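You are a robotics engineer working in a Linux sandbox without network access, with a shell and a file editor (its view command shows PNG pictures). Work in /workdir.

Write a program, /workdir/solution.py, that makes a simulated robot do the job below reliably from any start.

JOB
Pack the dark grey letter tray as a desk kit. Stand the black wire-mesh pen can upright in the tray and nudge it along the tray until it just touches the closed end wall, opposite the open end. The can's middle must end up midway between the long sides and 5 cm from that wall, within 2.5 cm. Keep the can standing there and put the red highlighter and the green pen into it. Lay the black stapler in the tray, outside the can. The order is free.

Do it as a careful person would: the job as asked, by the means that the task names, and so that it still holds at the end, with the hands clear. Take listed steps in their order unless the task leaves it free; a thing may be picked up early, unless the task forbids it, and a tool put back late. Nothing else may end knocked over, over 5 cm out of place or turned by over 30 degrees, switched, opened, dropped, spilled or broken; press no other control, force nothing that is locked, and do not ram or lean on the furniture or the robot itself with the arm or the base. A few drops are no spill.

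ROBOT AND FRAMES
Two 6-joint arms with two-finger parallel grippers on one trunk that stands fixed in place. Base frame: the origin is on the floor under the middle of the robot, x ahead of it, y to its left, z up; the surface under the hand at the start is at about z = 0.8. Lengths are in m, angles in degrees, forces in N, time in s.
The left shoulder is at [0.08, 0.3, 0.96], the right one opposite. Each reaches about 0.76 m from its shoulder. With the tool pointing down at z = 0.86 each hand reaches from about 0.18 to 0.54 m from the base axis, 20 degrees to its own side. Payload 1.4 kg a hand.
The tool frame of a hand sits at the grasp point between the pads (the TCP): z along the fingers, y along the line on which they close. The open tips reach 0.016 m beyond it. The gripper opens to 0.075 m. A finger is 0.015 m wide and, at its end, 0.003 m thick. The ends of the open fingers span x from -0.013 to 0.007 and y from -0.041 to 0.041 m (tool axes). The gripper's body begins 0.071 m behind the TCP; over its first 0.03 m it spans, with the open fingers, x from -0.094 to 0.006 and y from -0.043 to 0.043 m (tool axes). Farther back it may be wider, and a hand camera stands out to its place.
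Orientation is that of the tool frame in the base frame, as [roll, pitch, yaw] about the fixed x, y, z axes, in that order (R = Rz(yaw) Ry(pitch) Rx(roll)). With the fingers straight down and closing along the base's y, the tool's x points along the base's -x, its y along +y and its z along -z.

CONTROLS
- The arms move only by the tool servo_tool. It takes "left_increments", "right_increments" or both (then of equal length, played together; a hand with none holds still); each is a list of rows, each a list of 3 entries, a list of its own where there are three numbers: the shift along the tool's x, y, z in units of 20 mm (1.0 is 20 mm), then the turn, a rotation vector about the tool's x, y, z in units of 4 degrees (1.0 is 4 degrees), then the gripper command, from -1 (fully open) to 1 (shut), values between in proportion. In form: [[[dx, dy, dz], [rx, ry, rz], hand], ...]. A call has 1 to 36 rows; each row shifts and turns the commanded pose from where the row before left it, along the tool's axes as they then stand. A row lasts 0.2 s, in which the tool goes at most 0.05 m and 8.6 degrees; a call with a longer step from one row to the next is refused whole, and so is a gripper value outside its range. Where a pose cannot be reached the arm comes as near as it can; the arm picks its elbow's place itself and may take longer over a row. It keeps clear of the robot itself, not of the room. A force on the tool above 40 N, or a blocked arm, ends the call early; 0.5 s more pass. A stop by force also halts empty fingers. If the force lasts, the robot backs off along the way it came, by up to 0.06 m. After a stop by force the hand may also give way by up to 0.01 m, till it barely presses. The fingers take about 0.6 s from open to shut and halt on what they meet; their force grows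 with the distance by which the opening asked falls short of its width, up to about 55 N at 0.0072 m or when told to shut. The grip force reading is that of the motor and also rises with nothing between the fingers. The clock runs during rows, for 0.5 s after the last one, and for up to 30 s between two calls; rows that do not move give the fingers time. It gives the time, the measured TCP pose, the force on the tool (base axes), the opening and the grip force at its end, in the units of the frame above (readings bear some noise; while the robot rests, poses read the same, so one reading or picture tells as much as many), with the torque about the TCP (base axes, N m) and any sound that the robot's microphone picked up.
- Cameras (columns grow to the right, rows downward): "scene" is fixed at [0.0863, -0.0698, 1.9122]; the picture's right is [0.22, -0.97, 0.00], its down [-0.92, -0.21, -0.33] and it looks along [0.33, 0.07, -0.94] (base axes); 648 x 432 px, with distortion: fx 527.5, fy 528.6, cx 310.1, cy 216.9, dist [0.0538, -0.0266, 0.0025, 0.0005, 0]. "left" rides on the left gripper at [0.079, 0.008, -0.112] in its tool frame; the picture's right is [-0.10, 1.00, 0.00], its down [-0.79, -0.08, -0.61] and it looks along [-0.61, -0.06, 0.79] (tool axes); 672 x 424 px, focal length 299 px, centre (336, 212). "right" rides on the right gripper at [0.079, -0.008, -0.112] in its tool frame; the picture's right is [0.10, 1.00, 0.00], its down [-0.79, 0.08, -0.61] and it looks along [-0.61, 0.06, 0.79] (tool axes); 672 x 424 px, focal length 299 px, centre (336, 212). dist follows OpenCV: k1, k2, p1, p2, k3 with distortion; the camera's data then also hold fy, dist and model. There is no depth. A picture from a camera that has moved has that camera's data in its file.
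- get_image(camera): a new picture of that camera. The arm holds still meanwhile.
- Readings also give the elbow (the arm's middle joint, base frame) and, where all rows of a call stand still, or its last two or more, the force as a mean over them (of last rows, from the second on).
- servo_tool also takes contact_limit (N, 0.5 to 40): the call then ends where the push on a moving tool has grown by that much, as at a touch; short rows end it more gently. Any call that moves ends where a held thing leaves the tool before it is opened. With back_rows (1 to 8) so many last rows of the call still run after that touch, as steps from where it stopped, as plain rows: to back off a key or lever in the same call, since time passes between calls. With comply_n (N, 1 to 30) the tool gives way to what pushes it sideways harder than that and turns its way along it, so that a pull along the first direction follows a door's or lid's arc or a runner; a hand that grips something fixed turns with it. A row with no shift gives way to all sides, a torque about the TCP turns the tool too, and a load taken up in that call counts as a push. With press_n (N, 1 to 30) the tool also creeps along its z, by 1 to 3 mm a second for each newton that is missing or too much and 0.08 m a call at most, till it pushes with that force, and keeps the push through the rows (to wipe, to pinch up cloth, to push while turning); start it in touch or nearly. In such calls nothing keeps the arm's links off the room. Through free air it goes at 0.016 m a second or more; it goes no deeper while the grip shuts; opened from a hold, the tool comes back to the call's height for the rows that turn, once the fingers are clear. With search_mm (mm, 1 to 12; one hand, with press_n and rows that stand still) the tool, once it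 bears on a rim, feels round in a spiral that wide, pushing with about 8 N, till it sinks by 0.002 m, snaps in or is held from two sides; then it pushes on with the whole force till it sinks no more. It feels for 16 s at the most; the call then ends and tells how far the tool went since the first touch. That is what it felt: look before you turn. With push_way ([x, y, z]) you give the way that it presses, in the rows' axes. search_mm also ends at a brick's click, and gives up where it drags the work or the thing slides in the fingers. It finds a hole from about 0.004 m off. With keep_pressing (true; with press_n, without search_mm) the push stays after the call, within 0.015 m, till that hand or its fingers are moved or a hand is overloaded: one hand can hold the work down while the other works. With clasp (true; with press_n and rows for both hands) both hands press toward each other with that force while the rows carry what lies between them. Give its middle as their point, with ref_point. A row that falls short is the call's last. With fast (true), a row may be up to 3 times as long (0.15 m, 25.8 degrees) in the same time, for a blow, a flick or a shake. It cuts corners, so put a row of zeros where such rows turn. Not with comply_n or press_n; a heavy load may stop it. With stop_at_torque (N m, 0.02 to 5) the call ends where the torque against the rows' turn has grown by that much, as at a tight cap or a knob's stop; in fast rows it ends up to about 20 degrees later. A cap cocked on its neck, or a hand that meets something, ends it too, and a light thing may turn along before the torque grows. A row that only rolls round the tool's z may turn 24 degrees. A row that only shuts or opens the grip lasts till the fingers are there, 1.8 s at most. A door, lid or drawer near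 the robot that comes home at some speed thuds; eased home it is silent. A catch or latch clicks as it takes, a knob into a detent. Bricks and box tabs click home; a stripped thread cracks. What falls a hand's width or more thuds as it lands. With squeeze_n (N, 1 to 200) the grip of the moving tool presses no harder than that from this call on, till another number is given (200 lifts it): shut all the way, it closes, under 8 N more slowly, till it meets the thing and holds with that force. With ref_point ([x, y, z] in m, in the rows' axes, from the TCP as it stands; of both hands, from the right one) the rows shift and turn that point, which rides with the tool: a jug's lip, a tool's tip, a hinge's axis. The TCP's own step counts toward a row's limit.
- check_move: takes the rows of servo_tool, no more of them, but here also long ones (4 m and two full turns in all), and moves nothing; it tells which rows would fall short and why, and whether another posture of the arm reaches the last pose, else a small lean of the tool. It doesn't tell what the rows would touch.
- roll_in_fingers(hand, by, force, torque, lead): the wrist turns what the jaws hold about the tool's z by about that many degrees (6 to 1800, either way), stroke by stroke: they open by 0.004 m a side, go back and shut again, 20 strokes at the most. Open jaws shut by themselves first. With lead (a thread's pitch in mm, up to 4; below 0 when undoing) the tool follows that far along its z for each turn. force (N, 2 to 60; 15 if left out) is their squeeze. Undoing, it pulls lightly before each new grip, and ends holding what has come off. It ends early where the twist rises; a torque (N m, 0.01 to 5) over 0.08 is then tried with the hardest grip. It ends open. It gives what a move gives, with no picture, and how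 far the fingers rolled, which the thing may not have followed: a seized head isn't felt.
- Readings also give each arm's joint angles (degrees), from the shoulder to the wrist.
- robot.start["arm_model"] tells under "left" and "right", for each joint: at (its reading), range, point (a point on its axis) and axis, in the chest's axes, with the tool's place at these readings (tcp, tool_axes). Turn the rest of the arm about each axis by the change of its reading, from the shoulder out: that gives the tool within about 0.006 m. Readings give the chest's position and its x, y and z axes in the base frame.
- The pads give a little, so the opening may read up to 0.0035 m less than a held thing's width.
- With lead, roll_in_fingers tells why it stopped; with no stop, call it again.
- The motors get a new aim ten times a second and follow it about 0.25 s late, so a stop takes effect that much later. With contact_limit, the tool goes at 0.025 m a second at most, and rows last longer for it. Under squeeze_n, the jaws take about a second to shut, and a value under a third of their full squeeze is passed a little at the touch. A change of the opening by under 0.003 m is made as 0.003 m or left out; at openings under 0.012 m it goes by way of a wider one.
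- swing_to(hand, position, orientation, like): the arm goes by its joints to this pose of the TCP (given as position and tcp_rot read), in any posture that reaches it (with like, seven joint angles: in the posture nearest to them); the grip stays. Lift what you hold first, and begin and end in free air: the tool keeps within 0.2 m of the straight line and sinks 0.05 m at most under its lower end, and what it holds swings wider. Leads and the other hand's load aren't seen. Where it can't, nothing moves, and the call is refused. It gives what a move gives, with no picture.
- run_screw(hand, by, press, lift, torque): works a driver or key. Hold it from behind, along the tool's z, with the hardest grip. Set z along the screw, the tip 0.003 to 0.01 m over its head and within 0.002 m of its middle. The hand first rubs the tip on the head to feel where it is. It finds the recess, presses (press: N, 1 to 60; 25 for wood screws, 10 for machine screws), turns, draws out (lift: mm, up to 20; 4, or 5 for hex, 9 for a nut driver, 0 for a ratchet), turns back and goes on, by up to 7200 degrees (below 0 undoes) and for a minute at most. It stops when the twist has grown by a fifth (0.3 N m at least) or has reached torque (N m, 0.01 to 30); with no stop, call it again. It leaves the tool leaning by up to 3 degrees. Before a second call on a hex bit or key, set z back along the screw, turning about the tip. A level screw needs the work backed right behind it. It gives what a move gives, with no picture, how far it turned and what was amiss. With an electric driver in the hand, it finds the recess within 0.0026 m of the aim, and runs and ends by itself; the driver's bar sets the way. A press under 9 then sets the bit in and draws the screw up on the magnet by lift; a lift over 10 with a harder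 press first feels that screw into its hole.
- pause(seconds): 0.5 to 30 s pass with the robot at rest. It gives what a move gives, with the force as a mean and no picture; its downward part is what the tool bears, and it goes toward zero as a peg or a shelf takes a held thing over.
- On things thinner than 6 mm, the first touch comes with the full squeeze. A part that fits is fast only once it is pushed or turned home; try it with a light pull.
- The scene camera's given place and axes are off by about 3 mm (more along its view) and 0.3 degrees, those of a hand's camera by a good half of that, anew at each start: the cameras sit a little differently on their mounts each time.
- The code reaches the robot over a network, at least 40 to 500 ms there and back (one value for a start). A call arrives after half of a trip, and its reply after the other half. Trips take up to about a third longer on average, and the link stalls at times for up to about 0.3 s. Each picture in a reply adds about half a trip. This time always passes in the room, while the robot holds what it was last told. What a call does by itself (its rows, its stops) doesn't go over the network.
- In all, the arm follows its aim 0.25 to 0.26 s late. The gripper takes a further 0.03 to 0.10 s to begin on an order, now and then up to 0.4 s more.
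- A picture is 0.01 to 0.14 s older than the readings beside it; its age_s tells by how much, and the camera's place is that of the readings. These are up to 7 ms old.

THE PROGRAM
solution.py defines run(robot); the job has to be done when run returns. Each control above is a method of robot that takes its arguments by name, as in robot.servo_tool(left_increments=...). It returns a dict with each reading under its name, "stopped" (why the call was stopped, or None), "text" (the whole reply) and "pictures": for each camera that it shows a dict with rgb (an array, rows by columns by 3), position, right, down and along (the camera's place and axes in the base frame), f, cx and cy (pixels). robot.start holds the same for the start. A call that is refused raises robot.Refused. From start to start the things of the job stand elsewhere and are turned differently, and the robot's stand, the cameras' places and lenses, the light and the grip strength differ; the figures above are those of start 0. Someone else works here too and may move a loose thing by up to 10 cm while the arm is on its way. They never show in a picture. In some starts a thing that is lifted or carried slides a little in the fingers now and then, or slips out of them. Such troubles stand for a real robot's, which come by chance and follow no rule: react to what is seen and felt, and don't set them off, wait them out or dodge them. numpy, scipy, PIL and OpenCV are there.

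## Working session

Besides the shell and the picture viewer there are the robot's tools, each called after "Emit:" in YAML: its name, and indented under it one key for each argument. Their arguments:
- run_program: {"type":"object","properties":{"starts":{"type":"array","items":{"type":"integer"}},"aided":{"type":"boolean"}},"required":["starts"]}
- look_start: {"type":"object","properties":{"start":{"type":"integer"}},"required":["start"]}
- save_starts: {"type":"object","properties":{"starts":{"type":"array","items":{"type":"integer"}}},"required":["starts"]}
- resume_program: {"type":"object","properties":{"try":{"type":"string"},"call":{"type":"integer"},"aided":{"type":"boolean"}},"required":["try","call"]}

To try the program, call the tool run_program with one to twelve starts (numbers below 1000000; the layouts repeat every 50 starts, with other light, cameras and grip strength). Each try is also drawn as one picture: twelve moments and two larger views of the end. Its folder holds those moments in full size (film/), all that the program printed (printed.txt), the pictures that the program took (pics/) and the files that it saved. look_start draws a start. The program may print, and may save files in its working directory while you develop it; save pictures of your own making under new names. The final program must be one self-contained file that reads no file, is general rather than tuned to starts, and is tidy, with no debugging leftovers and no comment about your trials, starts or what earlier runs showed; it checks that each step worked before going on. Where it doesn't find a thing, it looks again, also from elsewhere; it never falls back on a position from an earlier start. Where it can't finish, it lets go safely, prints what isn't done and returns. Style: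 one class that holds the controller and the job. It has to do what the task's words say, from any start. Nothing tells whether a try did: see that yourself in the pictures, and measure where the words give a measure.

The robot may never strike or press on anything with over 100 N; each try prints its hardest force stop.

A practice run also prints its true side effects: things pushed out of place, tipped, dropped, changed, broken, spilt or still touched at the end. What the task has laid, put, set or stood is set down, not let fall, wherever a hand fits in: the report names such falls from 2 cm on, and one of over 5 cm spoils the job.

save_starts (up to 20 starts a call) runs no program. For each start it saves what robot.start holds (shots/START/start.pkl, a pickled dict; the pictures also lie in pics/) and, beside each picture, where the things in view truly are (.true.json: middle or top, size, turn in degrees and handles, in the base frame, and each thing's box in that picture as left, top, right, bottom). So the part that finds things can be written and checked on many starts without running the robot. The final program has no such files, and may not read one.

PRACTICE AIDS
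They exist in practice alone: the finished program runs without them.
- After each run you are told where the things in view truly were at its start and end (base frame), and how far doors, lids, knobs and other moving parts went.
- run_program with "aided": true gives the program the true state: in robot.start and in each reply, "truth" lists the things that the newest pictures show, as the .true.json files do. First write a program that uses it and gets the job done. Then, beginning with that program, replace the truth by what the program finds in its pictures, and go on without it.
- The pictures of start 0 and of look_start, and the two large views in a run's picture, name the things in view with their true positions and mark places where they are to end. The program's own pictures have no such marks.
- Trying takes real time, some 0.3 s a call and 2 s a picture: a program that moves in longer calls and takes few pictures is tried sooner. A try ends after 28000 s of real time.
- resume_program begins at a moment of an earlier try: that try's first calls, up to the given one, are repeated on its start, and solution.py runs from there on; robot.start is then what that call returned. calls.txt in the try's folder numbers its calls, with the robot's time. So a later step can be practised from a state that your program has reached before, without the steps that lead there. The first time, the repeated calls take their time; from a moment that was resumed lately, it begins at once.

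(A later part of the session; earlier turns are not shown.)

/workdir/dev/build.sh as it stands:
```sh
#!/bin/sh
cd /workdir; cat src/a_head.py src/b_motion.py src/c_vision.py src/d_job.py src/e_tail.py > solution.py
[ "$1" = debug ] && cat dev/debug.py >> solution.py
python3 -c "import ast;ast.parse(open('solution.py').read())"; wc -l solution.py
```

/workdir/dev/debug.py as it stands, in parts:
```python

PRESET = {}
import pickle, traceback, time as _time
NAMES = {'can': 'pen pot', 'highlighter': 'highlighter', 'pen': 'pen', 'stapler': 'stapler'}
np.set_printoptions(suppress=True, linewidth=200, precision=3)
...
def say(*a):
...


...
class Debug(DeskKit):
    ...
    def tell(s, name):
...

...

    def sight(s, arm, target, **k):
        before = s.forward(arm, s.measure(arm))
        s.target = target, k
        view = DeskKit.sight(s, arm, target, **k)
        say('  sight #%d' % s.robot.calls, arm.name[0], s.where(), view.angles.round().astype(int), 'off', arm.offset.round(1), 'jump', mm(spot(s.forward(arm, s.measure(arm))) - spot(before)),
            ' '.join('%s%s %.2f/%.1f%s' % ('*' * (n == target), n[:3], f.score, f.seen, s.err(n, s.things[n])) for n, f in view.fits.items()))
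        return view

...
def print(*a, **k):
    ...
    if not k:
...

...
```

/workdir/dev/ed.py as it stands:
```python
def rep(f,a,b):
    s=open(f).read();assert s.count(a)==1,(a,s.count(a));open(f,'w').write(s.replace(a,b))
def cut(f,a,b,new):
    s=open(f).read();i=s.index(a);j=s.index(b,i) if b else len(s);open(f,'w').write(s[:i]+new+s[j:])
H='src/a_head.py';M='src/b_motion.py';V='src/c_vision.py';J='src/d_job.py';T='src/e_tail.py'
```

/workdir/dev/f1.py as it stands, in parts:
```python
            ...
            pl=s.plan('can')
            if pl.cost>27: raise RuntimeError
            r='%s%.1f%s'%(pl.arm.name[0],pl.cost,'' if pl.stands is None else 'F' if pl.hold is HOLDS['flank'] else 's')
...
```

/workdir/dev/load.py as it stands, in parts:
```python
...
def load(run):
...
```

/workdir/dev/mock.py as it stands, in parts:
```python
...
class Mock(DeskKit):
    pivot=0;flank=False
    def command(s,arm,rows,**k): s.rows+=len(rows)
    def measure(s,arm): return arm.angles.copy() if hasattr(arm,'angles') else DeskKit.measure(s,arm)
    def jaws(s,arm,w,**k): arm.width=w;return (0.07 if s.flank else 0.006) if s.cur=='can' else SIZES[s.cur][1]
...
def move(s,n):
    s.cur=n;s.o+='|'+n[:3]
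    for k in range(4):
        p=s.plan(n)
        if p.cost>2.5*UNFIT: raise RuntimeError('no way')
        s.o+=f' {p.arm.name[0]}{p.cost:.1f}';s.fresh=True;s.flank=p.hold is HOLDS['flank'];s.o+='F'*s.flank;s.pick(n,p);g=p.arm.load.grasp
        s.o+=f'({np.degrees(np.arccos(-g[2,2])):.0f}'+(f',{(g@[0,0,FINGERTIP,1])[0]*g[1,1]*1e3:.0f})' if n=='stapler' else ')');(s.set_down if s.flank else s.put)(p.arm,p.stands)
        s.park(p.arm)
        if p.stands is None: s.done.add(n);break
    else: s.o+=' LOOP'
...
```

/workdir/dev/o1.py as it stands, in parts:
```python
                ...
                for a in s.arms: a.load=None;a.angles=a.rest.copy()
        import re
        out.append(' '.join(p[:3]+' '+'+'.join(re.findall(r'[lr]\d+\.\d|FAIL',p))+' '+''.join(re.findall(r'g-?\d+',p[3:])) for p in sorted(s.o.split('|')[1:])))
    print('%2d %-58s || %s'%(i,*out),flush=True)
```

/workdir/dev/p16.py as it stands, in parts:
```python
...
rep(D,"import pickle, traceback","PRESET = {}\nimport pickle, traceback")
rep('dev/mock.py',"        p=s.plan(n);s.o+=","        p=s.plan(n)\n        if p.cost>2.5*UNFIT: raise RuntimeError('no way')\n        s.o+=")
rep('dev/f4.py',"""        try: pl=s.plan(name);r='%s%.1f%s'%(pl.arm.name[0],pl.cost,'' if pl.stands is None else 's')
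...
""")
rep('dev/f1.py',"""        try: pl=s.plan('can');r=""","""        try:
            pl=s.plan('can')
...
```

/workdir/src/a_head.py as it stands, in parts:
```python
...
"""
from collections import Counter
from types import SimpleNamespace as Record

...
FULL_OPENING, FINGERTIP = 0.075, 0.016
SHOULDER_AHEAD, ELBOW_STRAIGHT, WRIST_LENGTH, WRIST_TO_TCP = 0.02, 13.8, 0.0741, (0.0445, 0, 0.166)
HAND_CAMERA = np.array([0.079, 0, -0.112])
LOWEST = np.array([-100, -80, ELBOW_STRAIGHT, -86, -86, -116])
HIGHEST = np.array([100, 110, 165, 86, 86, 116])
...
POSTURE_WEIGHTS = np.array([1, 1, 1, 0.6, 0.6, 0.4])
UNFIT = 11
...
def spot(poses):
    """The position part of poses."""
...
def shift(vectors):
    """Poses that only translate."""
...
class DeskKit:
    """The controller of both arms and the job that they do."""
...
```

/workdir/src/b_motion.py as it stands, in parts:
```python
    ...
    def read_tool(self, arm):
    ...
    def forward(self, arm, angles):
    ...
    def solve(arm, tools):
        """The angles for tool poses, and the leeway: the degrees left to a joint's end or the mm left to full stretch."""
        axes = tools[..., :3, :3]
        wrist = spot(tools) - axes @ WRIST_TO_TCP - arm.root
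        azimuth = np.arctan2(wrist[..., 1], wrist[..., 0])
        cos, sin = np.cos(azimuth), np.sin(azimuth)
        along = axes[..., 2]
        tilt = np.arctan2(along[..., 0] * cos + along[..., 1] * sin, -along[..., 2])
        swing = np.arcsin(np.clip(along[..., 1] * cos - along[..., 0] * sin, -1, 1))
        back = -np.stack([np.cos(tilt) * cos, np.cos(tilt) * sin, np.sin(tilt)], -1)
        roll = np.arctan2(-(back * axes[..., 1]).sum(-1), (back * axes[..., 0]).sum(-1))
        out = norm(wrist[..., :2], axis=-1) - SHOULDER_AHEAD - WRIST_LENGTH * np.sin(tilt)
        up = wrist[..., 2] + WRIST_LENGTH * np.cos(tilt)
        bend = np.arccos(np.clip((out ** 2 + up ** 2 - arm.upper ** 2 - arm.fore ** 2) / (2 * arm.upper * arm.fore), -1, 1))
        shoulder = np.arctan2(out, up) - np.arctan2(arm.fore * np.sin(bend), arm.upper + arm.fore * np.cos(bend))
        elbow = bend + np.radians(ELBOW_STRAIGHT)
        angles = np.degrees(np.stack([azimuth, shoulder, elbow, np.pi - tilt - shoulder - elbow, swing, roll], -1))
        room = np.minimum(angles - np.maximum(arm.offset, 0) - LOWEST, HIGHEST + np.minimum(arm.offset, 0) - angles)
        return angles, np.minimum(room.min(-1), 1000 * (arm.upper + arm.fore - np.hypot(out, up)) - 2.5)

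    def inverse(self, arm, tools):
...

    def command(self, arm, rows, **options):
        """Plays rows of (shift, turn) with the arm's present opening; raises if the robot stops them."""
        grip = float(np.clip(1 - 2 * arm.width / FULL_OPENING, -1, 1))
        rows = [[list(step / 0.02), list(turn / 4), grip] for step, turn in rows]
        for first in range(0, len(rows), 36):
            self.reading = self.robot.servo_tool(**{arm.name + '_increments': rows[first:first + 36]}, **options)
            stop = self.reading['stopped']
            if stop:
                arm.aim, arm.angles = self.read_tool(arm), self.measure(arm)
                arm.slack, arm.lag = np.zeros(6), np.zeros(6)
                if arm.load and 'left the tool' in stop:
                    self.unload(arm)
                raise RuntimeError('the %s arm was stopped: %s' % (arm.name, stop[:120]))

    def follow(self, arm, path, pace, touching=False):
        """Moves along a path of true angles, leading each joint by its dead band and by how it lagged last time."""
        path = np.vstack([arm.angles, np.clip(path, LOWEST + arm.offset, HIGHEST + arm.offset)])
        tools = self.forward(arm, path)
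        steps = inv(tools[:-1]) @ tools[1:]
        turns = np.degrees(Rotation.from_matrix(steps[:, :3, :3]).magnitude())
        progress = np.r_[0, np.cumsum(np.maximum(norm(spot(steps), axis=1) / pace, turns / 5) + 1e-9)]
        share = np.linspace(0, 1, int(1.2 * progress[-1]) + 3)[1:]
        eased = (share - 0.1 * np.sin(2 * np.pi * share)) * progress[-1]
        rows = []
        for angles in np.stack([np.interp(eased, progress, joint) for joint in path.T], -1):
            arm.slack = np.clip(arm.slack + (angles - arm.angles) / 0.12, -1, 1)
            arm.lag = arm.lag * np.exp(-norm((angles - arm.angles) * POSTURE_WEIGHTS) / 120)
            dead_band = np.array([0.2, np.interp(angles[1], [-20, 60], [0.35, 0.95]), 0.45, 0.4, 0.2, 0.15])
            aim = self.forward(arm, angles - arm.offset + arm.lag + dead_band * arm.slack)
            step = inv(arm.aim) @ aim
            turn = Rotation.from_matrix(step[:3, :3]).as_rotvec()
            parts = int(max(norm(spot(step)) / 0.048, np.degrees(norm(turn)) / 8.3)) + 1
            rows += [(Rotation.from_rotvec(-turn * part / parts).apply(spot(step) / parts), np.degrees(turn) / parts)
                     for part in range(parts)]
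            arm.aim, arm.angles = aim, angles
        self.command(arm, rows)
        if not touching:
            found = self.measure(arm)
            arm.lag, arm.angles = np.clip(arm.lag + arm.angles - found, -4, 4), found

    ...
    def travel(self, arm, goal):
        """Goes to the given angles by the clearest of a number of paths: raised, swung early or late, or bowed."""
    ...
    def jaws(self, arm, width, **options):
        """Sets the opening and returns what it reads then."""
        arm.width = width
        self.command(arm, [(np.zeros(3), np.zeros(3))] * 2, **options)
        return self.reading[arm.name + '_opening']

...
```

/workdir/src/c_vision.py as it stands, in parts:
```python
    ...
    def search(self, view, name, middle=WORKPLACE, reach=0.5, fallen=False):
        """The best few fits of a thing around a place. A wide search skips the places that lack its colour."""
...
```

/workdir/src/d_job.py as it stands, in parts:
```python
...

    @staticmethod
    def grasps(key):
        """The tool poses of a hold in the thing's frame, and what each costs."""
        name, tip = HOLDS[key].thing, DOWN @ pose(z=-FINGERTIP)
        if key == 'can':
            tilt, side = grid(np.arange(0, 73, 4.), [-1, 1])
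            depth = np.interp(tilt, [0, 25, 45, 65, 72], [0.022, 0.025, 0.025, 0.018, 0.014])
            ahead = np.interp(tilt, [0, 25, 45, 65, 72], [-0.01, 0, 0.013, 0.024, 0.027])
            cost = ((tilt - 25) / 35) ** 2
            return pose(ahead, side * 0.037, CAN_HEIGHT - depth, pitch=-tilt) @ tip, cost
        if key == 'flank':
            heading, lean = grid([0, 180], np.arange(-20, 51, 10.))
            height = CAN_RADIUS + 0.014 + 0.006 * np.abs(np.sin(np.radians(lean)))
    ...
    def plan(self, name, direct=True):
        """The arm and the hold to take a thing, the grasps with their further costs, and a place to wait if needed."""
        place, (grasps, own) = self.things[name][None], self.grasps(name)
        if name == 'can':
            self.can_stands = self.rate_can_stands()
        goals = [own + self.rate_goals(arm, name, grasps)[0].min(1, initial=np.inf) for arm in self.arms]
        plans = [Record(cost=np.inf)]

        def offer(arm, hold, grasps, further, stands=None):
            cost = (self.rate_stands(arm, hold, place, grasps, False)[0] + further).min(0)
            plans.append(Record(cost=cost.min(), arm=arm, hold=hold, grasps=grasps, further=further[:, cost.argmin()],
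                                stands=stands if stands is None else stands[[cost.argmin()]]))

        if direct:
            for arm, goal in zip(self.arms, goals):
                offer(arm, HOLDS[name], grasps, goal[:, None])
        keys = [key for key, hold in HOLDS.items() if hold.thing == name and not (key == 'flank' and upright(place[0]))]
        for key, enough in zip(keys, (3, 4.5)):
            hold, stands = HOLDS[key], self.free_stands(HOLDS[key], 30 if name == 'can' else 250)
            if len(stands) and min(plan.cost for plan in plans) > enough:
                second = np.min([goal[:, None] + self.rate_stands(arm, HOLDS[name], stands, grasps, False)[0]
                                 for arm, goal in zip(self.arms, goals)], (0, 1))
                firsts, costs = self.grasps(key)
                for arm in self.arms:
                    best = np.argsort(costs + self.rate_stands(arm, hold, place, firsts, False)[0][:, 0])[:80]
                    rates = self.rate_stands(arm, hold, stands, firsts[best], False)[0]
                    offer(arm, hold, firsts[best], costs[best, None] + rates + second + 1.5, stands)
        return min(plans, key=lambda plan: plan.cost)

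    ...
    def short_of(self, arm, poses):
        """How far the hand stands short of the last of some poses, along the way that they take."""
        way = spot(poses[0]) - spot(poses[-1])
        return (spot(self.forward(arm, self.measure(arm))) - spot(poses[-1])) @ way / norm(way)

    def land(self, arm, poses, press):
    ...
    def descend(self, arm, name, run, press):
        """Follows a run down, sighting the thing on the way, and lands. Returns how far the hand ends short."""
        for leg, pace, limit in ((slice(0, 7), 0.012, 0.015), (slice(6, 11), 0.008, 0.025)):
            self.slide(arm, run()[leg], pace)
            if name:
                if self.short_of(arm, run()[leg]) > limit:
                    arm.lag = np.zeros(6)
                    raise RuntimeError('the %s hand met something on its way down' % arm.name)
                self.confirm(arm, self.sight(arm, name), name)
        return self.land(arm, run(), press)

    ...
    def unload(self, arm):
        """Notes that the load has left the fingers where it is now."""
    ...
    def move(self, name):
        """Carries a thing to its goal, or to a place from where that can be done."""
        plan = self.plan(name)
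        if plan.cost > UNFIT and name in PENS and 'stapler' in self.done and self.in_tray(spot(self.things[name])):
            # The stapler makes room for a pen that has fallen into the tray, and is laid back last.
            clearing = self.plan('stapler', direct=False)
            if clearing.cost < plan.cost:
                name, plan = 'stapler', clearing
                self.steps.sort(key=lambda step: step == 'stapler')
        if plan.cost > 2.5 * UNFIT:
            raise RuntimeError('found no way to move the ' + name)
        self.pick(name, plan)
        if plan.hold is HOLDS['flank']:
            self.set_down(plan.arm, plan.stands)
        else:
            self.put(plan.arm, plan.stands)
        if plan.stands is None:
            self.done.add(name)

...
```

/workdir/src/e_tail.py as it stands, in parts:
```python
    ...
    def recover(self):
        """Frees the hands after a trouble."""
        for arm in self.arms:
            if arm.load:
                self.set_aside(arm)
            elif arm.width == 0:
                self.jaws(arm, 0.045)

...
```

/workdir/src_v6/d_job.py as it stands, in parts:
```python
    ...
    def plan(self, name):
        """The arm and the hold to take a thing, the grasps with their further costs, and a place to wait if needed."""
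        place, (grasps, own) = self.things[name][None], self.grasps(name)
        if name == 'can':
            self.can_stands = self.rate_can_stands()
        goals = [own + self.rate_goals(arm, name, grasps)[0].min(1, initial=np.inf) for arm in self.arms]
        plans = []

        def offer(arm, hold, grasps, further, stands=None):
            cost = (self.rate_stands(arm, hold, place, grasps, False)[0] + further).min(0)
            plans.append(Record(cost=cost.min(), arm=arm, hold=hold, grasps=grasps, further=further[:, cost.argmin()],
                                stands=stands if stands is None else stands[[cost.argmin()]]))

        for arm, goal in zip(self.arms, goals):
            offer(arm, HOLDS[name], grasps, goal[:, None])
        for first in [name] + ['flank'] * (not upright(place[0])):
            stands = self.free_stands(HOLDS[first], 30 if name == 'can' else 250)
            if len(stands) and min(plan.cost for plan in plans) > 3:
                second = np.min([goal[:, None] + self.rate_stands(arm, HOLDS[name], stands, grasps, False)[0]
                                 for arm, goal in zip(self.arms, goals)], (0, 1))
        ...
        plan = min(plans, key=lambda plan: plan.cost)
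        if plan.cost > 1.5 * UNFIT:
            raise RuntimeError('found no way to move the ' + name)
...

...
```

```bash
cd /workdir && sed -n '318,338p' runs/019_start19/calls.txt | cut -c1-300; python3 - <<'E'
import pickle,numpy as np
np.set_printoptions(suppress=True,linewidth=200,precision=1)
data,start,moves=pickle.load(open('/workdir/runs/019_start19/data.pkl','rb'))
for m in moves:
    if 84<m['call']<111 and m['arm']=='right': print(m['call'],'aim',m['aim'],'got',m['got'],'J',np.array(m['joints']),'lag',m['lag'])
E
```

```text
318 870.8 s servo_tool
319 871.1 s get_image
320 873.4 s servo_tool
321 873.7 s get_image
322 877.6 s servo_tool
323 878.8 s servo_tool
324 880.9 s servo_tool
325 881.9 s servo_tool
326 882.1 s get_image
327 884.2 s get_image
328 890.4 s servo_tool
329 890.7 s get_image
330 897.0 s servo_tool
331 900.0 s get_image
332 907.2 s servo_tool
333 907.5 s get_image
334 915.5 s servo_tool
335 927.0 s servo_tool
336 930.3 s servo_tool
337 930.6 s get_image
338 932.6 s get_image
85 aim [  64.    38.7  100.2  -10.2  -25.8 -102.2] got [  64.    38.3   98.7   -8.8  -26.1 -102.1] J [  64.    38.2    0.    98.8   -8.8  116.  -102.1] lag [ 0.2 -1.3  2.  -1.6 -0.2 -0.3]
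87 aim [  62.6   54.3   65.    29.3  -21.8 -100.8] got [  62.7   52.    64.2   28.   -23.7 -101. ] J [  62.6   52.     0.    64.1   28.1  113.7 -101. ] lag [ 0.2 -0.3  0.7 -0.7  0.1 -0.2]
89 aim [ 61.5  76.7  24.9  55.6 -20.4 -96.7] got [ 62.3  76.7  13.8  61.  -23.8 -96.8] J [ 62.2  75.4   0.   16.3  59.8 113.8 -96.8] lag [0.1 0.9 0.9 0.6 1.1 0. ]
90 aim [ 64.6  35.6  90.4  -5.7 -29.8 -99.1] got [ 62.2  76.5  13.8  61.2 -24.2 -96.7] J [ 62.2  76.9   0.   12.9  61.7 114.1 -96.8] lag [0. 0. 0. 0. 0. 0.]
92 aim [-54.7 -20.2 107.3  56.1   0.1   0.9] got [ 62.2  76.5  13.8  61.2 -24.1 -96.8] J [ 62.2  76.4   0.   13.7  61.3 114.1 -96.8] lag [ 0.5 -0.9  0.9 -0.9 -0.9 -0.5]
102 aim [ 62.8  33.9  92.3  -7.7 -28.4 -97.4] got [-14.4  27.3  79.5  50.2 -49.4  25.4] J [-14.4  27.2   0.   79.6  50.2 139.4  25.5] lag [-1.8 -1.8  1.8 -1.8  1.8  1.8]
103 aim [-53.  -17.2 108.5  55.6   3.2  -1.1] got [  2.6  38.9  88.7  62.5  -1.3 117.8] J [  2.7  38.9   0.   88.7  62.5  91.3 117.9] lag [ 2.2  2.2  2.2 -2.2  2.2 -2.2]
107 aim [ 9.6 17.3 61.7 77.8 -4.7  9.3] got [  2.1  39.2  87.9  62.8  -0.7 114.8] J [  2.2  39.2   0.   87.8  62.9  90.8 114.9] lag [-2.4 -2.4  2.4 -2.4  2.4 -2.4]
109 aim [  1.6  -8.1 112.7  52.6   0.8 109.2] got [  1.9  40.   87.7  62.6   0.2 117.2] J [  2.   40.    0.   87.6  62.7  89.7 117.2] lag [ 2.5 -2.5 -2.5  2.5 -2.4 -2.5]
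```

```bash
cd /workdir && cat > solution.py <<'E'
import numpy as np
from scipy.spatial.transform import Rotation
def run(robot):
    print(robot.start['text'][:900], robot.start['stopped'])
    r=robot.start
    R=Rotation.from_euler('xyz',r['right_tcp_rot'],degrees=True).as_matrix()
    for k in range(3):
        up=R.T@np.array([-0.003,-0.004,0.005])
        r=robot.servo_tool(right_increments=[[list(up/0.02),[0,0,0],0.04]]*12)
        print('---',r['stopped'],'|',r['text'].split('time:')[0][:500],r['time'],r['right_position'],r['right_joint angles'],[k for k in r if not k.startswith(('left','right'))])
E
```

```text
(no output)
```

Emit:
resume_program:
  try: "019_start19"
  call: 323

```text
start 19: the program ran to its end; ended at 889 s after 3 calls; force stops 0; side effects: pen was dropped, not set down; picture: runs/020_start19/film.png
truly, at the start (base frame, m): pen pot middle [0.656, -0.209, 0.849], turned -140.0 degrees; letter tray top [0.528, 0.078, 0.804], turned -2.0 degrees; highlighter middle [0.516, -0.19, 0.808], turned -68.0 degrees; pen middle [0.296, 0.026, 0.805], turned -34.0 degrees; stapler middle [0.294, 0.164, 0.816], turned -64.0 degrees; stapler arm middle [0.295, 0.163, 0.841], turned to -0.0 degrees (shut 0.0, open 9.0); blood counter control key middle [0.538, 0.335, 1.025], slid to -0.0 (shut 0.0, open 0.002); blood counter tube drawer middle [0.558, 0.41, 0.902], slid to 0.0 (shut 0.0, open 0.11); folded cleaning cloth middle [0.348, -0.578, 0.803], its own corners [[0.266, -0.501, 0.801], [0.266, -0.508, 0.803], [0.27, -0.508, 0.804], [0.277, -0.504, 0.805]], 27% lying open; blood counter clean key middle [0.538, 0.335, 1.06], slid to -0.0 (shut 0.0, open 0.002); blood counter count key middle [0.538, 0.4, 1.06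], slid to -0.0 (shut 0.0, open 0.002); top letter tray middle [0.528, 0.078, 0.835], turned -2.0 degrees; keyboard middle [0.405, 0.602, 0.813], turned -88.0 degrees; sponge middle [0.52, -0.6, 0.816]; deep cabinet top drawer middle [0.431, 0.315, 0.502], slid to 0.0 (shut 0.0, open 0.4); counter's lyse bottle middle [0.735, 0.235, 0.884], turned -90.0 degrees
truly, at the end (base frame, m): pen pot middle [0.542, 0.208, 0.853], turned -92.0 degrees; letter tray top [0.539, 0.084, 0.804], turned -3.0 degrees; highlighter middle [0.558, 0.218, 0.869], turned 103.0 degrees; pen middle [0.501, 0.167, 0.81], turned -20.0 degrees; stapler middle [0.306, -0.095, 0.816], turned -75.0 degrees; stapler arm middle [0.306, -0.097, 0.841], turned to -0.0 degrees (shut 0.0, open 9.0); top letter tray middle [0.539, 0.084, 0.835], turned -3.0 degrees; keyboard middle [0.405, 0.602, 0.813], turned -88.0 degrees; blood counter clean key middle [0.538, 0.335, 1.06], slid to -0.0 (shut 0.0, open 0.002); blood counter control key middle [0.538, 0.335, 1.025], slid to -0.0 (shut 0.0, open 0.002); blood counter count key middle [0.538, 0.4, 1.06], slid to -0.0 (shut 0.0, open 0.002); blood counter tube drawer middle [0.558, 0.41, 0.902], slid to 0.0 (shut 0.0, open 0.11); blood counter power switch middle [0.536, 0.71, 0.921], turned to 12.0 degrees (shut -12.0, open 12.0); blood counter lyse feed arm middle [0.751, 0.235, 0.958], turned to -0.0 degrees (shut 0.0, open 90.0)
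truly, parts that move: stapler arm turns from 0 (shut) to 9 (open) degrees: -0 at the start, -0 to -0 on the way, -0 at the end; blood counter control key slides from 0 (shut) to 2 (open) mm: -0 at the start, -0 to -0 on the way, -0 at the end; blood counter tube drawer slides from 0 (shut) to 110 (open) mm: 0 at the start, 0 to 0 on the way, 0 at the end; blood counter clean key slides from 0 (shut) to 2 (open) mm: -0 at the start, -0 to -0 on the way, -0 at the end; blood counter count key slides from 0 (shut) to 2 (open) mm: -0 at the start, -0 to -0 on the way, -0 at the end; deep cabinet top drawer slides from 0 (shut) to 400 (open) mm: 0 at the start, 0 to 0 on the way, 0 at the end; blood counter power switch turns from -12 (shut) to 12 (open) degrees: 12 at the start, 12 to 12 on the way, 12 at the end; blood counter lyse feed arm turns from 0 (shut) to 90 (open) degrees: -0 at the start, -0 to -0 on the way, -0 at the end
time: 878.8
left_position: [0.2035, 0.5086, 1.0363]
left_tcp_rot: [179.4, 26.7, -126.7]
left_contact_force: [1.2, 1.4, 1.2]
left_torque: [-0.03, -0.04, 0.01]
left_opening: 0.0582
left_finger_force: 0.0
left_joint angles: [-55.3, -17.8, 0.0, 107.9, 63.2, 89.7, -1.8]
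left_elbow: [0.0261, 0.2499, 1.2111]
right_position: [0.4473, 0.2031, 0.901]
right_tcp_rot: [-151.7, -24.4, -33.5]
right_contact_force: [-1.6, -0.8, 2.8]
right_torque: [-0.18, 0.08, 0.0]
right_opening: 0.0358
right_finger_force: 0.1
right_joint angles: [62.2, 76.9, 0.0, 12.9, 61.7, 114.1, -96.8]
right_elbow: [0.189, -0.055, 1.02]
right hand out of reach, approached as far as the arm can: row 2 (row 2: the arm is stretched; short by 0.009 m and 1.0 degrees)
right joints allow a turn about the tool's z of: [0.0, 0.0]
chest position: [-0.0002, 0.0, 0.96]
chest axes: [[1.0, 0.0, 0.0001], [0.0, 1.0, 0.0], [-0.0001, 0.0, 1.0]] None
--- None |  882.0 [0.4159, 0.1501, 0.9362] [62.4, 48.9, 0.0, 57.3, 48.6, 113.8, -95.7] ['stopped', 'text', 'time', 'chest position', 'chest axes', 'pictures']
--- None |  885.2 [0.3835, 0.1063, 1.0001] [63.4, 32.9, 0.0, 69.7, 52.0, 113.8, -94.6] ['stopped', 'text', 'time', 'chest position', 'chest axes', 'pictures']
--- None |  888.4 [0.3477, 0.0603, 1.0634] [64.9, 19.9, 0.0, 74.1, 61.1, 113.8, -93.2] ['stopped', 'text', 'time', 'chest position', 'chest axes', 'pictures']
```

```bash
cd /workdir && cat > solution.py <<'E'
import numpy as np
from scipy.spatial.transform import Rotation
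def run(robot):
    def go(rows,tag):
        r=robot.servo_tool(right_increments=[[list(np.array(s)/0.02),list(np.array(t)/4),-1] for s,t in rows])
        x=[l for l in r['text'].split('\n') if not l.startswith(('left','right_','chest','time'))]
        print(tag,r['time'],r['right_position'],r['right_tcp_rot'],r['right_joint angles'][3],r['stopped'],x)
        return r
    Z=(0,0,0)
    go([((0,0,-0.03),Z)]*5,'up')
    go([(Z,(0,-7.5,0))]*12,'tilt')
    go([((0,0,0.03),Z)]*8,'fwd')
    go([((0,0,-0.03),Z)]*2,'back')
    go([((0,0,0.04),Z)]*10,'far')
    go([((0,0,-0.03),Z)]*5,'back150')
    go([((0,0,0.004),Z)]*36+[],'creep')
    go([((0,0,0.004),Z)]*20+[((0,0,-0.01),Z)]*10,'creep+back')
    go([((0,0,-0.03),Z)]*5,'back150')
    go([(Z,(0,0,8))]*20,'roll160')
    go([(Z,(0,0,-8))]*10,'roll-80')
    r=robot.swing_to(hand='right',position=[0.5,-0.3,1.03],orientation=[180,-60,180]);print(r['right_position'],r['right_tcp_rot'],r['time'])
    go([((0,0,-0.03),Z)]*2,'back60')
    go([((0,0,0.03),Z)]*2,'fwd60')
E
grep -h '^    #' runs/01[0-8]_*/log.txt | awk '{for(i=1;i<=NF;i++) if($i ~ /^a[0-9]+\.[0-9]$/){a=substr($i,2)+0; if(a>6) print}}' | cut -c1-150 | head -20
```

```text
    #166 t452 l descend<put n7 at [530 42 1045] e[4 -3 47] a8.9 F[1 1 5] w0.0080 held-err [-9 -5 -2] slope 82/73 
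```

Emit:
resume_program:
  try: "018_start14"
  call: 1

```text
start 14: the program crashed; ended at 32 s after 12 calls; force stops 0; side effects: none; picture: runs/021_start14/film.png
truly, at the start (base frame, m): pen pot middle [0.502, -0.129, 0.849], turned -34.0 degrees; letter tray top [0.626, 0.247, 0.804], turned -2.0 degrees; highlighter middle [0.432, 0.028, 0.808], turned -118.0 degrees; pen middle [0.358, 0.1, 0.805], turned 104.0 degrees; stapler middle [0.403, 0.333, 0.816], turned -48.0 degrees; stapler arm middle [0.404, 0.332, 0.841], turned to -0.0 degrees (shut 0.0, open 9.0); folded cleaning cloth middle [0.448, -0.328, 0.803], its own corners [[0.366, -0.251, 0.801], [0.366, -0.258, 0.803], [0.37, -0.258, 0.804], [0.377, -0.254, 0.805]], 27% lying open; sponge middle [0.62, -0.35, 0.816]; top letter tray middle [0.626, 0.247, 0.835], turned -2.0 degrees; tube rocker power switch middle [0.681, -0.505, 0.821], turned to -12.0 degrees (shut -12.0, open 12.0); tip cabinet top drawer middle [0.553, -0.528, 0.613], slid to 0.0 (shut 0.0, open 0.4); tube rocker middle [0.77, -0.4, 0.852], turned -90.0 degrees; tube rocker cradle middle [0.78, -0.4, 0.894], turned to 0.0 degrees (shut -22.0, open 22.0); blood counter control key middle [0.638, 0.585, 1.025], slid to -0.0 (shut 0.0, open 0.002); blood counter clean key middle [0.638, 0.585, 1.06], slid to -0.0 (shut 0.0, open 0.002); keyboard middle [0.46, 0.71, 0.813], turned -88.0 degrees
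truly, at the end (base frame, m): pen pot middle [0.502, -0.129, 0.849], turned -34.0 degrees; letter tray top [0.626, 0.247, 0.804], turned -2.0 degrees; highlighter middle [0.432, 0.028, 0.808], turned -118.0 degrees; pen middle [0.358, 0.1, 0.805], turned 104.0 degrees; stapler middle [0.403, 0.333, 0.816], turned -48.0 degrees; stapler arm middle [0.404, 0.332, 0.841], turned to -0.0 degrees (shut 0.0, open 9.0); tube rocker cradle middle [0.78, -0.4, 0.894], turned to 0.0 degrees (shut -22.0, open 22.0); sponge middle [0.62, -0.35, 0.816]; tube rocker middle [0.77, -0.4, 0.852], turned -90.0 degrees; top letter tray middle [0.626, 0.247, 0.835], turned -2.0 degrees; tube rocker power switch middle [0.681, -0.505, 0.821], turned to -12.0 degrees (shut -12.0, open 12.0); folded cleaning cloth middle [0.448, -0.328, 0.803], its own corners [[0.366, -0.251, 0.801], [0.366, -0.258, 0.803], [0.37, -0.258, 0.804], [0.377, -0.254, 0.805]], 27% lying open; tube rocker plug middle [0.998, -0.48, 0.96], turned -90.0 degrees; tube rocker cord middle [0.947, -0.477, 0.836]; blood counter control key middle [0.638, 0.585, 1.025], slid to -0.0 (shut 0.0, open 0.002); blood counter clean key middle [0.638, 0.585, 1.06], slid to -0.0 (shut 0.0, open 0.002)
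truly, parts that move: stapler arm turns from 0 (shut) to 9 (open) degrees: -0 at the start, -0 to -0 on the way, -0 at the end; tube rocker power switch turns from -12 (shut) to 12 (open) degrees: -12 at the start, -12 to -12 on the way, -12 at the end; tip cabinet top drawer slides from 0 (shut) to 400 (open) mm: 0 at the start, 0 to 0 on the way, 0 at the end; tube rocker cradle turns from -22 (shut) to 22 (open) degrees: 0 at the start, 0 to 0 on the way, 0 at the end; blood counter control key slides from 0 (shut) to 2 (open) mm: -0 at the start, -0 to -0 on the way, -0 at the end; blood counter clean key slides from 0 (shut) to 2 (open) mm: -0 at the start, -0 to -0 on the way, -0 at the end; blood counter count key slides from 0 (shut) to 2 (open) mm: -0 at the start, -0 to -0 on the way, -0 at the end
 the tool's z of: [120.0, -120.0]"]
tilt 6.8 [0.3968, -0.2986, 1.0152] [-29.6, 89.3, -28.9] 166.3 None ["right joints allow a turn about the tool's z of: [110.0, -110.0]"]
fwd 9.1 [0.6329, -0.2977, 1.0179] [-19.2, 89.0, -18.5] 115.2 None ["right joints allow a turn about the tool's z of: [110.0, -110.0]"]
back 10.2 [0.5793, -0.2968, 1.0118] [-107.1, 89.7, -106.3] 129.1 None ["right joints allow a turn about the tool's z of: [110.0, -110.0]"]
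far 12.5 [0.8271, -0.2964, 1.0238] [-14.6, 88.6, -13.8] 16.6 None ['right hand out of reach, approached as far as the arm can: row 7 (row 7: the arm is stretched; short by 0.027 m and 0.0 degrees)', "right joints allow a turn about the tool's z of: [110.0, -110.0]"]
back150 14.3 [0.6811, -0.2965, 1.0103] [-53.1, 89.6, -52.5] 101.4 None ["right joints allow a turn about the tool's z of: [110.0, -110.0]"]
creep 22.2 [0.8222, -0.2955, 1.0229] [-16.1, 88.8, -15.6] 29.5 None ["right joints allow a turn about the tool's z of: [110.0, -110.0]"]
creep+back 23.5 [0.8267, -0.2959, 1.0294] [-9.7, 88.0, -9.2] 17.4 None ['right hand out of reach, approached as far as the arm can: row 3 (row 3: the arm is stretched; short by 0.004 m and 0.0 degrees)', "right joints allow a turn about the tool's z of: [80.0, -80.0]"]
back150 25.2 [0.6786, -0.2967, 1.0059] [-138.0, 89.5, -137.5] 102.2 None ["right joints allow a turn about the tool's z of: [110.0, -110.0]"]
roll160 29.1 [0.6779, -0.2981, 1.0205] [88.9, -27.2, 91.1] 104.8 None ['right hand out of reach, approached as far as the arm can: row 16 (row 16: joint 6 at its end (1 is at the shoulder); short by 0.0 m and 10.0 degrees)', "right joints allow a turn about the tool's z of: [0.0, -230.0]"]
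roll-80 31.8 [0.6763, -0.298, 1.0024] [91.1, 52.1, 91.4] 103.4 None ["right joints allow a turn about the tool's z of: [80.0, -150.0]"]
Traceback (most recent call last):
  File "solution.py", line 21, in run
    r=robot.swing_to(hand='right',position=[0.5,-0.3,1.03],orientation=[180,-60,180]);print(r['right_position'],r['right_tcp_rot'],r['time'])
Refused: it found no way there; nothing moved
```

```bash
cd /workdir && cat > dev/p17.py <<'E'
import sys;sys.path.insert(0,'dev')
from ed import *
rep(H,"from collections import Counter\n","import re\nfrom collections import Counter\n")
cut(M,"    def command(self, arm, rows","    def follow(",'''    def command(self, arm, aims, **options):
        """Plays a row to each of the commanded poses, with the arm's present opening; raises if they are cut short."""
        grip = float(np.clip(1 - 2 * arm.width / FULL_OPENING, -1, 1))
        for first in range(0, len(aims), 36):
            poses = np.array([arm.aim] + aims[first:first + 36])
            steps = inv(poses[:-1]) @ poses[1:]
            turns = np.degrees(Rotation.from_matrix(steps[:, :3, :3]).as_rotvec())
            rows = [[list(step / 0.02), list(turn / 4), grip] for step, turn in zip(spot(steps), turns)]
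            self.reading = self.robot.servo_tool(**{arm.name + '_increments': rows}, **options)
            stop, tool = self.reading['stopped'], self.read_tool(arm)
            beyond = re.search(arm.name + r' hand out of reach\\D*(\\d+)', self.reading['text'])
            arm.aim = poses[min(int(beyond[1]), len(rows)) if beyond else -1]
            if stop or norm(spot(arm.aim) - spot(tool)) > 0.08:
                arm.aim = tool
                if arm.load and 'left the tool' in str(stop):
                    self.unload(arm)
                raise RuntimeError('the %s arm was stopped: %s' % (arm.name, str(stop or 'it fell behind')[:120]))
            if beyond:
                raise RuntimeError('the %s arm came to the end of its reach' % arm.name)

''')
cut(M,"        rows = []\n        for angles in np.stack","        if not touching:",'''        aims = [arm.aim]
        for angles in np.stack([np.interp(eased, progress, joint) for joint in path.T], -1):
            arm.slack = np.clip(arm.slack + (angles - arm.angles) / 0.12, -1, 1)
            arm.lag = arm.lag * np.exp(-norm((angles - arm.angles) * POSTURE_WEIGHTS) / 120)
            arm.angles = angles
            dead_band = np.array([0.2, np.interp(angles[1], [-20, 60], [0.35, 0.95]), 0.45, 0.4, 0.2, 0.15])
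            led = np.clip(angles - arm.offset + arm.lag + dead_band * arm.slack, LOWEST + [0, 0, 6, -1, -1, -1], HIGHEST + 1)
            aims += self.rows_between(aims[-1], self.forward(arm, led))
        self.command(arm, aims[1:])
''')
rep(M,"    def follow(self, arm, path",'''    @staticmethod
    def rows_between(start, end):
        """The poses of as few equal rows as may lead from one pose to another."""
        step = inv(start) @ end
        turn = Rotation.from_matrix(step[:3, :3]).as_rotvec()
        count = int(max(norm(spot(step)) / 0.048, np.degrees(norm(turn)) / 8.3)) + 1
        shares = np.arange(1, count + 1)[:, None] / count
        parts = shift(shares * spot(step))
        parts[:, :3, :3] = Rotation.from_rotvec(shares * turn).as_matrix()
        return list(start @ parts)

    def follow(self, arm, path''')
rep(M,"[(np.zeros(3), np.zeros(3))] * 2","[arm.aim] * 2")
rep(J,'''                if self.short_of(arm, run()[leg]) > limit:
                    arm.lag = np.zeros(6)
''','''                if self.short_of(arm, run()[leg]) > limit:
''')
rep(J,'''        way = spot(poses[0]) - spot(poses[-1])
        return (spot(self.forward(arm, self.measure(arm))) - spot(poses[-1])) @ way / norm(way)
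''','''        way, miss = spot(np.array([poses[0], self.forward(arm, self.measure(arm))])) - spot(poses[-1])
        return max(miss @ way / norm(way), miss[2])
''')
rep(J,"How far the hand stands short of the last of some poses, along the way that they take.","How far the hand stands short of the last of some poses, along the way that they take or in height.")
rep(J,"plan.cost > 2.5 * UNFIT","plan.cost > 1.5 * UNFIT")
rep(T,'''        for arm in self.arms:
            if arm.load:
                self.set_aside''','''        for arm in self.arms:
            arm.angles, arm.lag = self.measure(arm), np.zeros(6)
        for arm in self.arms:
            if arm.load:
                self.set_aside''')
rep(T,'"""Frees the hands after a trouble."""','"""Takes up from where the arms stand, and frees the hands after a trouble."""')
rep('dev/mock.py',"def command(s,arm,rows,**k): s.rows+=len(rows)","def command(s,arm,rows,**k): s.rows+=len(rows);arm.aim=rows[-1]")
rep('dev/mock.py',"2.5*UNFIT","1.5*UNFIT")
rep('dev/f1.py',"pl.cost>27","pl.cost>16.5")
D='dev/debug.py'
rep(D,"PRESET = {}\n","PRESET = {}\nSABOTAGE = {}\n")
rep(D,"    def sight(s, arm, target, **k):",'''    def travel(s, arm, goal):
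        n = arm.load and arm.load.name
        if SABOTAGE.get(n) and getattr(s, 'final', False):
            SABOTAGE[n] -= 1
            share = np.random.default_rng().uniform(*SABOTAGE['share'])
            keep = DeskKit.follow
            s.follow = lambda arm, path, pace: keep(s, arm, path[:int(share * len(path)) + 1], pace)
            try:
                DeskKit.travel(s, arm, goal)
            finally:
                del s.follow
            say('  SABOTAGE', n, '%.2f' % share, s.tell(n))
            s.unload(arm)
            s.jaws(arm, 0.06 if n == 'stapler' else 0.035)
            s.jaws(arm, arm.width)
            say('  SABOTAGED', n, s.tell(n))
            raise RuntimeError('sabotage')
        DeskKit.travel(s, arm, goal)

    def put(s, arm, stands):
        s.final = stands is None
        try:
            DeskKit.put(s, arm, stands)
        finally:
            s.final = False

    def sight(s, arm, target, **k):''')
E
python3 dev/p17.py && cd dev && export OMP_NUM_THREADS=1 && python3 mock.py 19 && cd .. && dev/build.sh debug && sed -i "s/^SABOTAGE = {}/SABOTAGE = dict(pen=1, highlighter=1, share=(0.6, 1.0))/" solution.py
```

```text
19 |can r0.4(44) L0 g27 r15|nudge l0.5|sta l0.4(10,0) L0 g26 r26|hig r3.1(0) r1.4(24) g13 r33|pen l1.9(12) r0.3(24) g21 r54 t31
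1702 solution.py
```

```bash
cd /workdir && cat > dev/p18.py <<'E'
import sys;sys.path.insert(0,'dev')
from ed import *
rep(M,'''LOWEST + [0, 0, 6, -1, -1, -1], HIGHEST + 1)
            aims += self.rows_between(aims[-1], self.forward(arm, led))''','''LOWEST - 1, HIGHEST + 1)
            aims += self.rows_between(aims[-1], self.forward(arm, self.inverse(arm, self.forward(arm, led))))''')
rep(M,"        bend = np.arccos(np.clip((out ** 2 + up ** 2 - arm.upper ** 2 - arm.fore ** 2) / (2 * arm.upper * arm.fore), -1, 1))\n",
'''        stretch = (out ** 2 + up ** 2 - arm.upper ** 2 - arm.fore ** 2) / (2 * arm.upper * arm.fore)
        bend = np.maximum(np.arccos(np.clip(stretch, -1, 1)), np.radians(LEAST_BEND))
''')
rep(H,"HAND_CAMERA = ","LEAST_BEND = 7\nHAND_CAMERA = ")
E
python3 dev/p18.py && cd dev && export OMP_NUM_THREADS=1 && python3 mock.py 9 && cd .. && dev/build.sh debug && sed -i "s/^SABOTAGE = {}/SABOTAGE = dict(pen=1, highlighter=1, share=(0.6, 1.0))/" solution.py
```

```text
 9 |can r3.4(36) L0 l2.2(60) L4 g18 r13|nudge l2.9|sta l6.1(53,-12) L6 g8 r5|hig r3.9(17) g7 r9|pen l2.1(12) r0.5(0) g19 r13 t26
1704 solution.py
```

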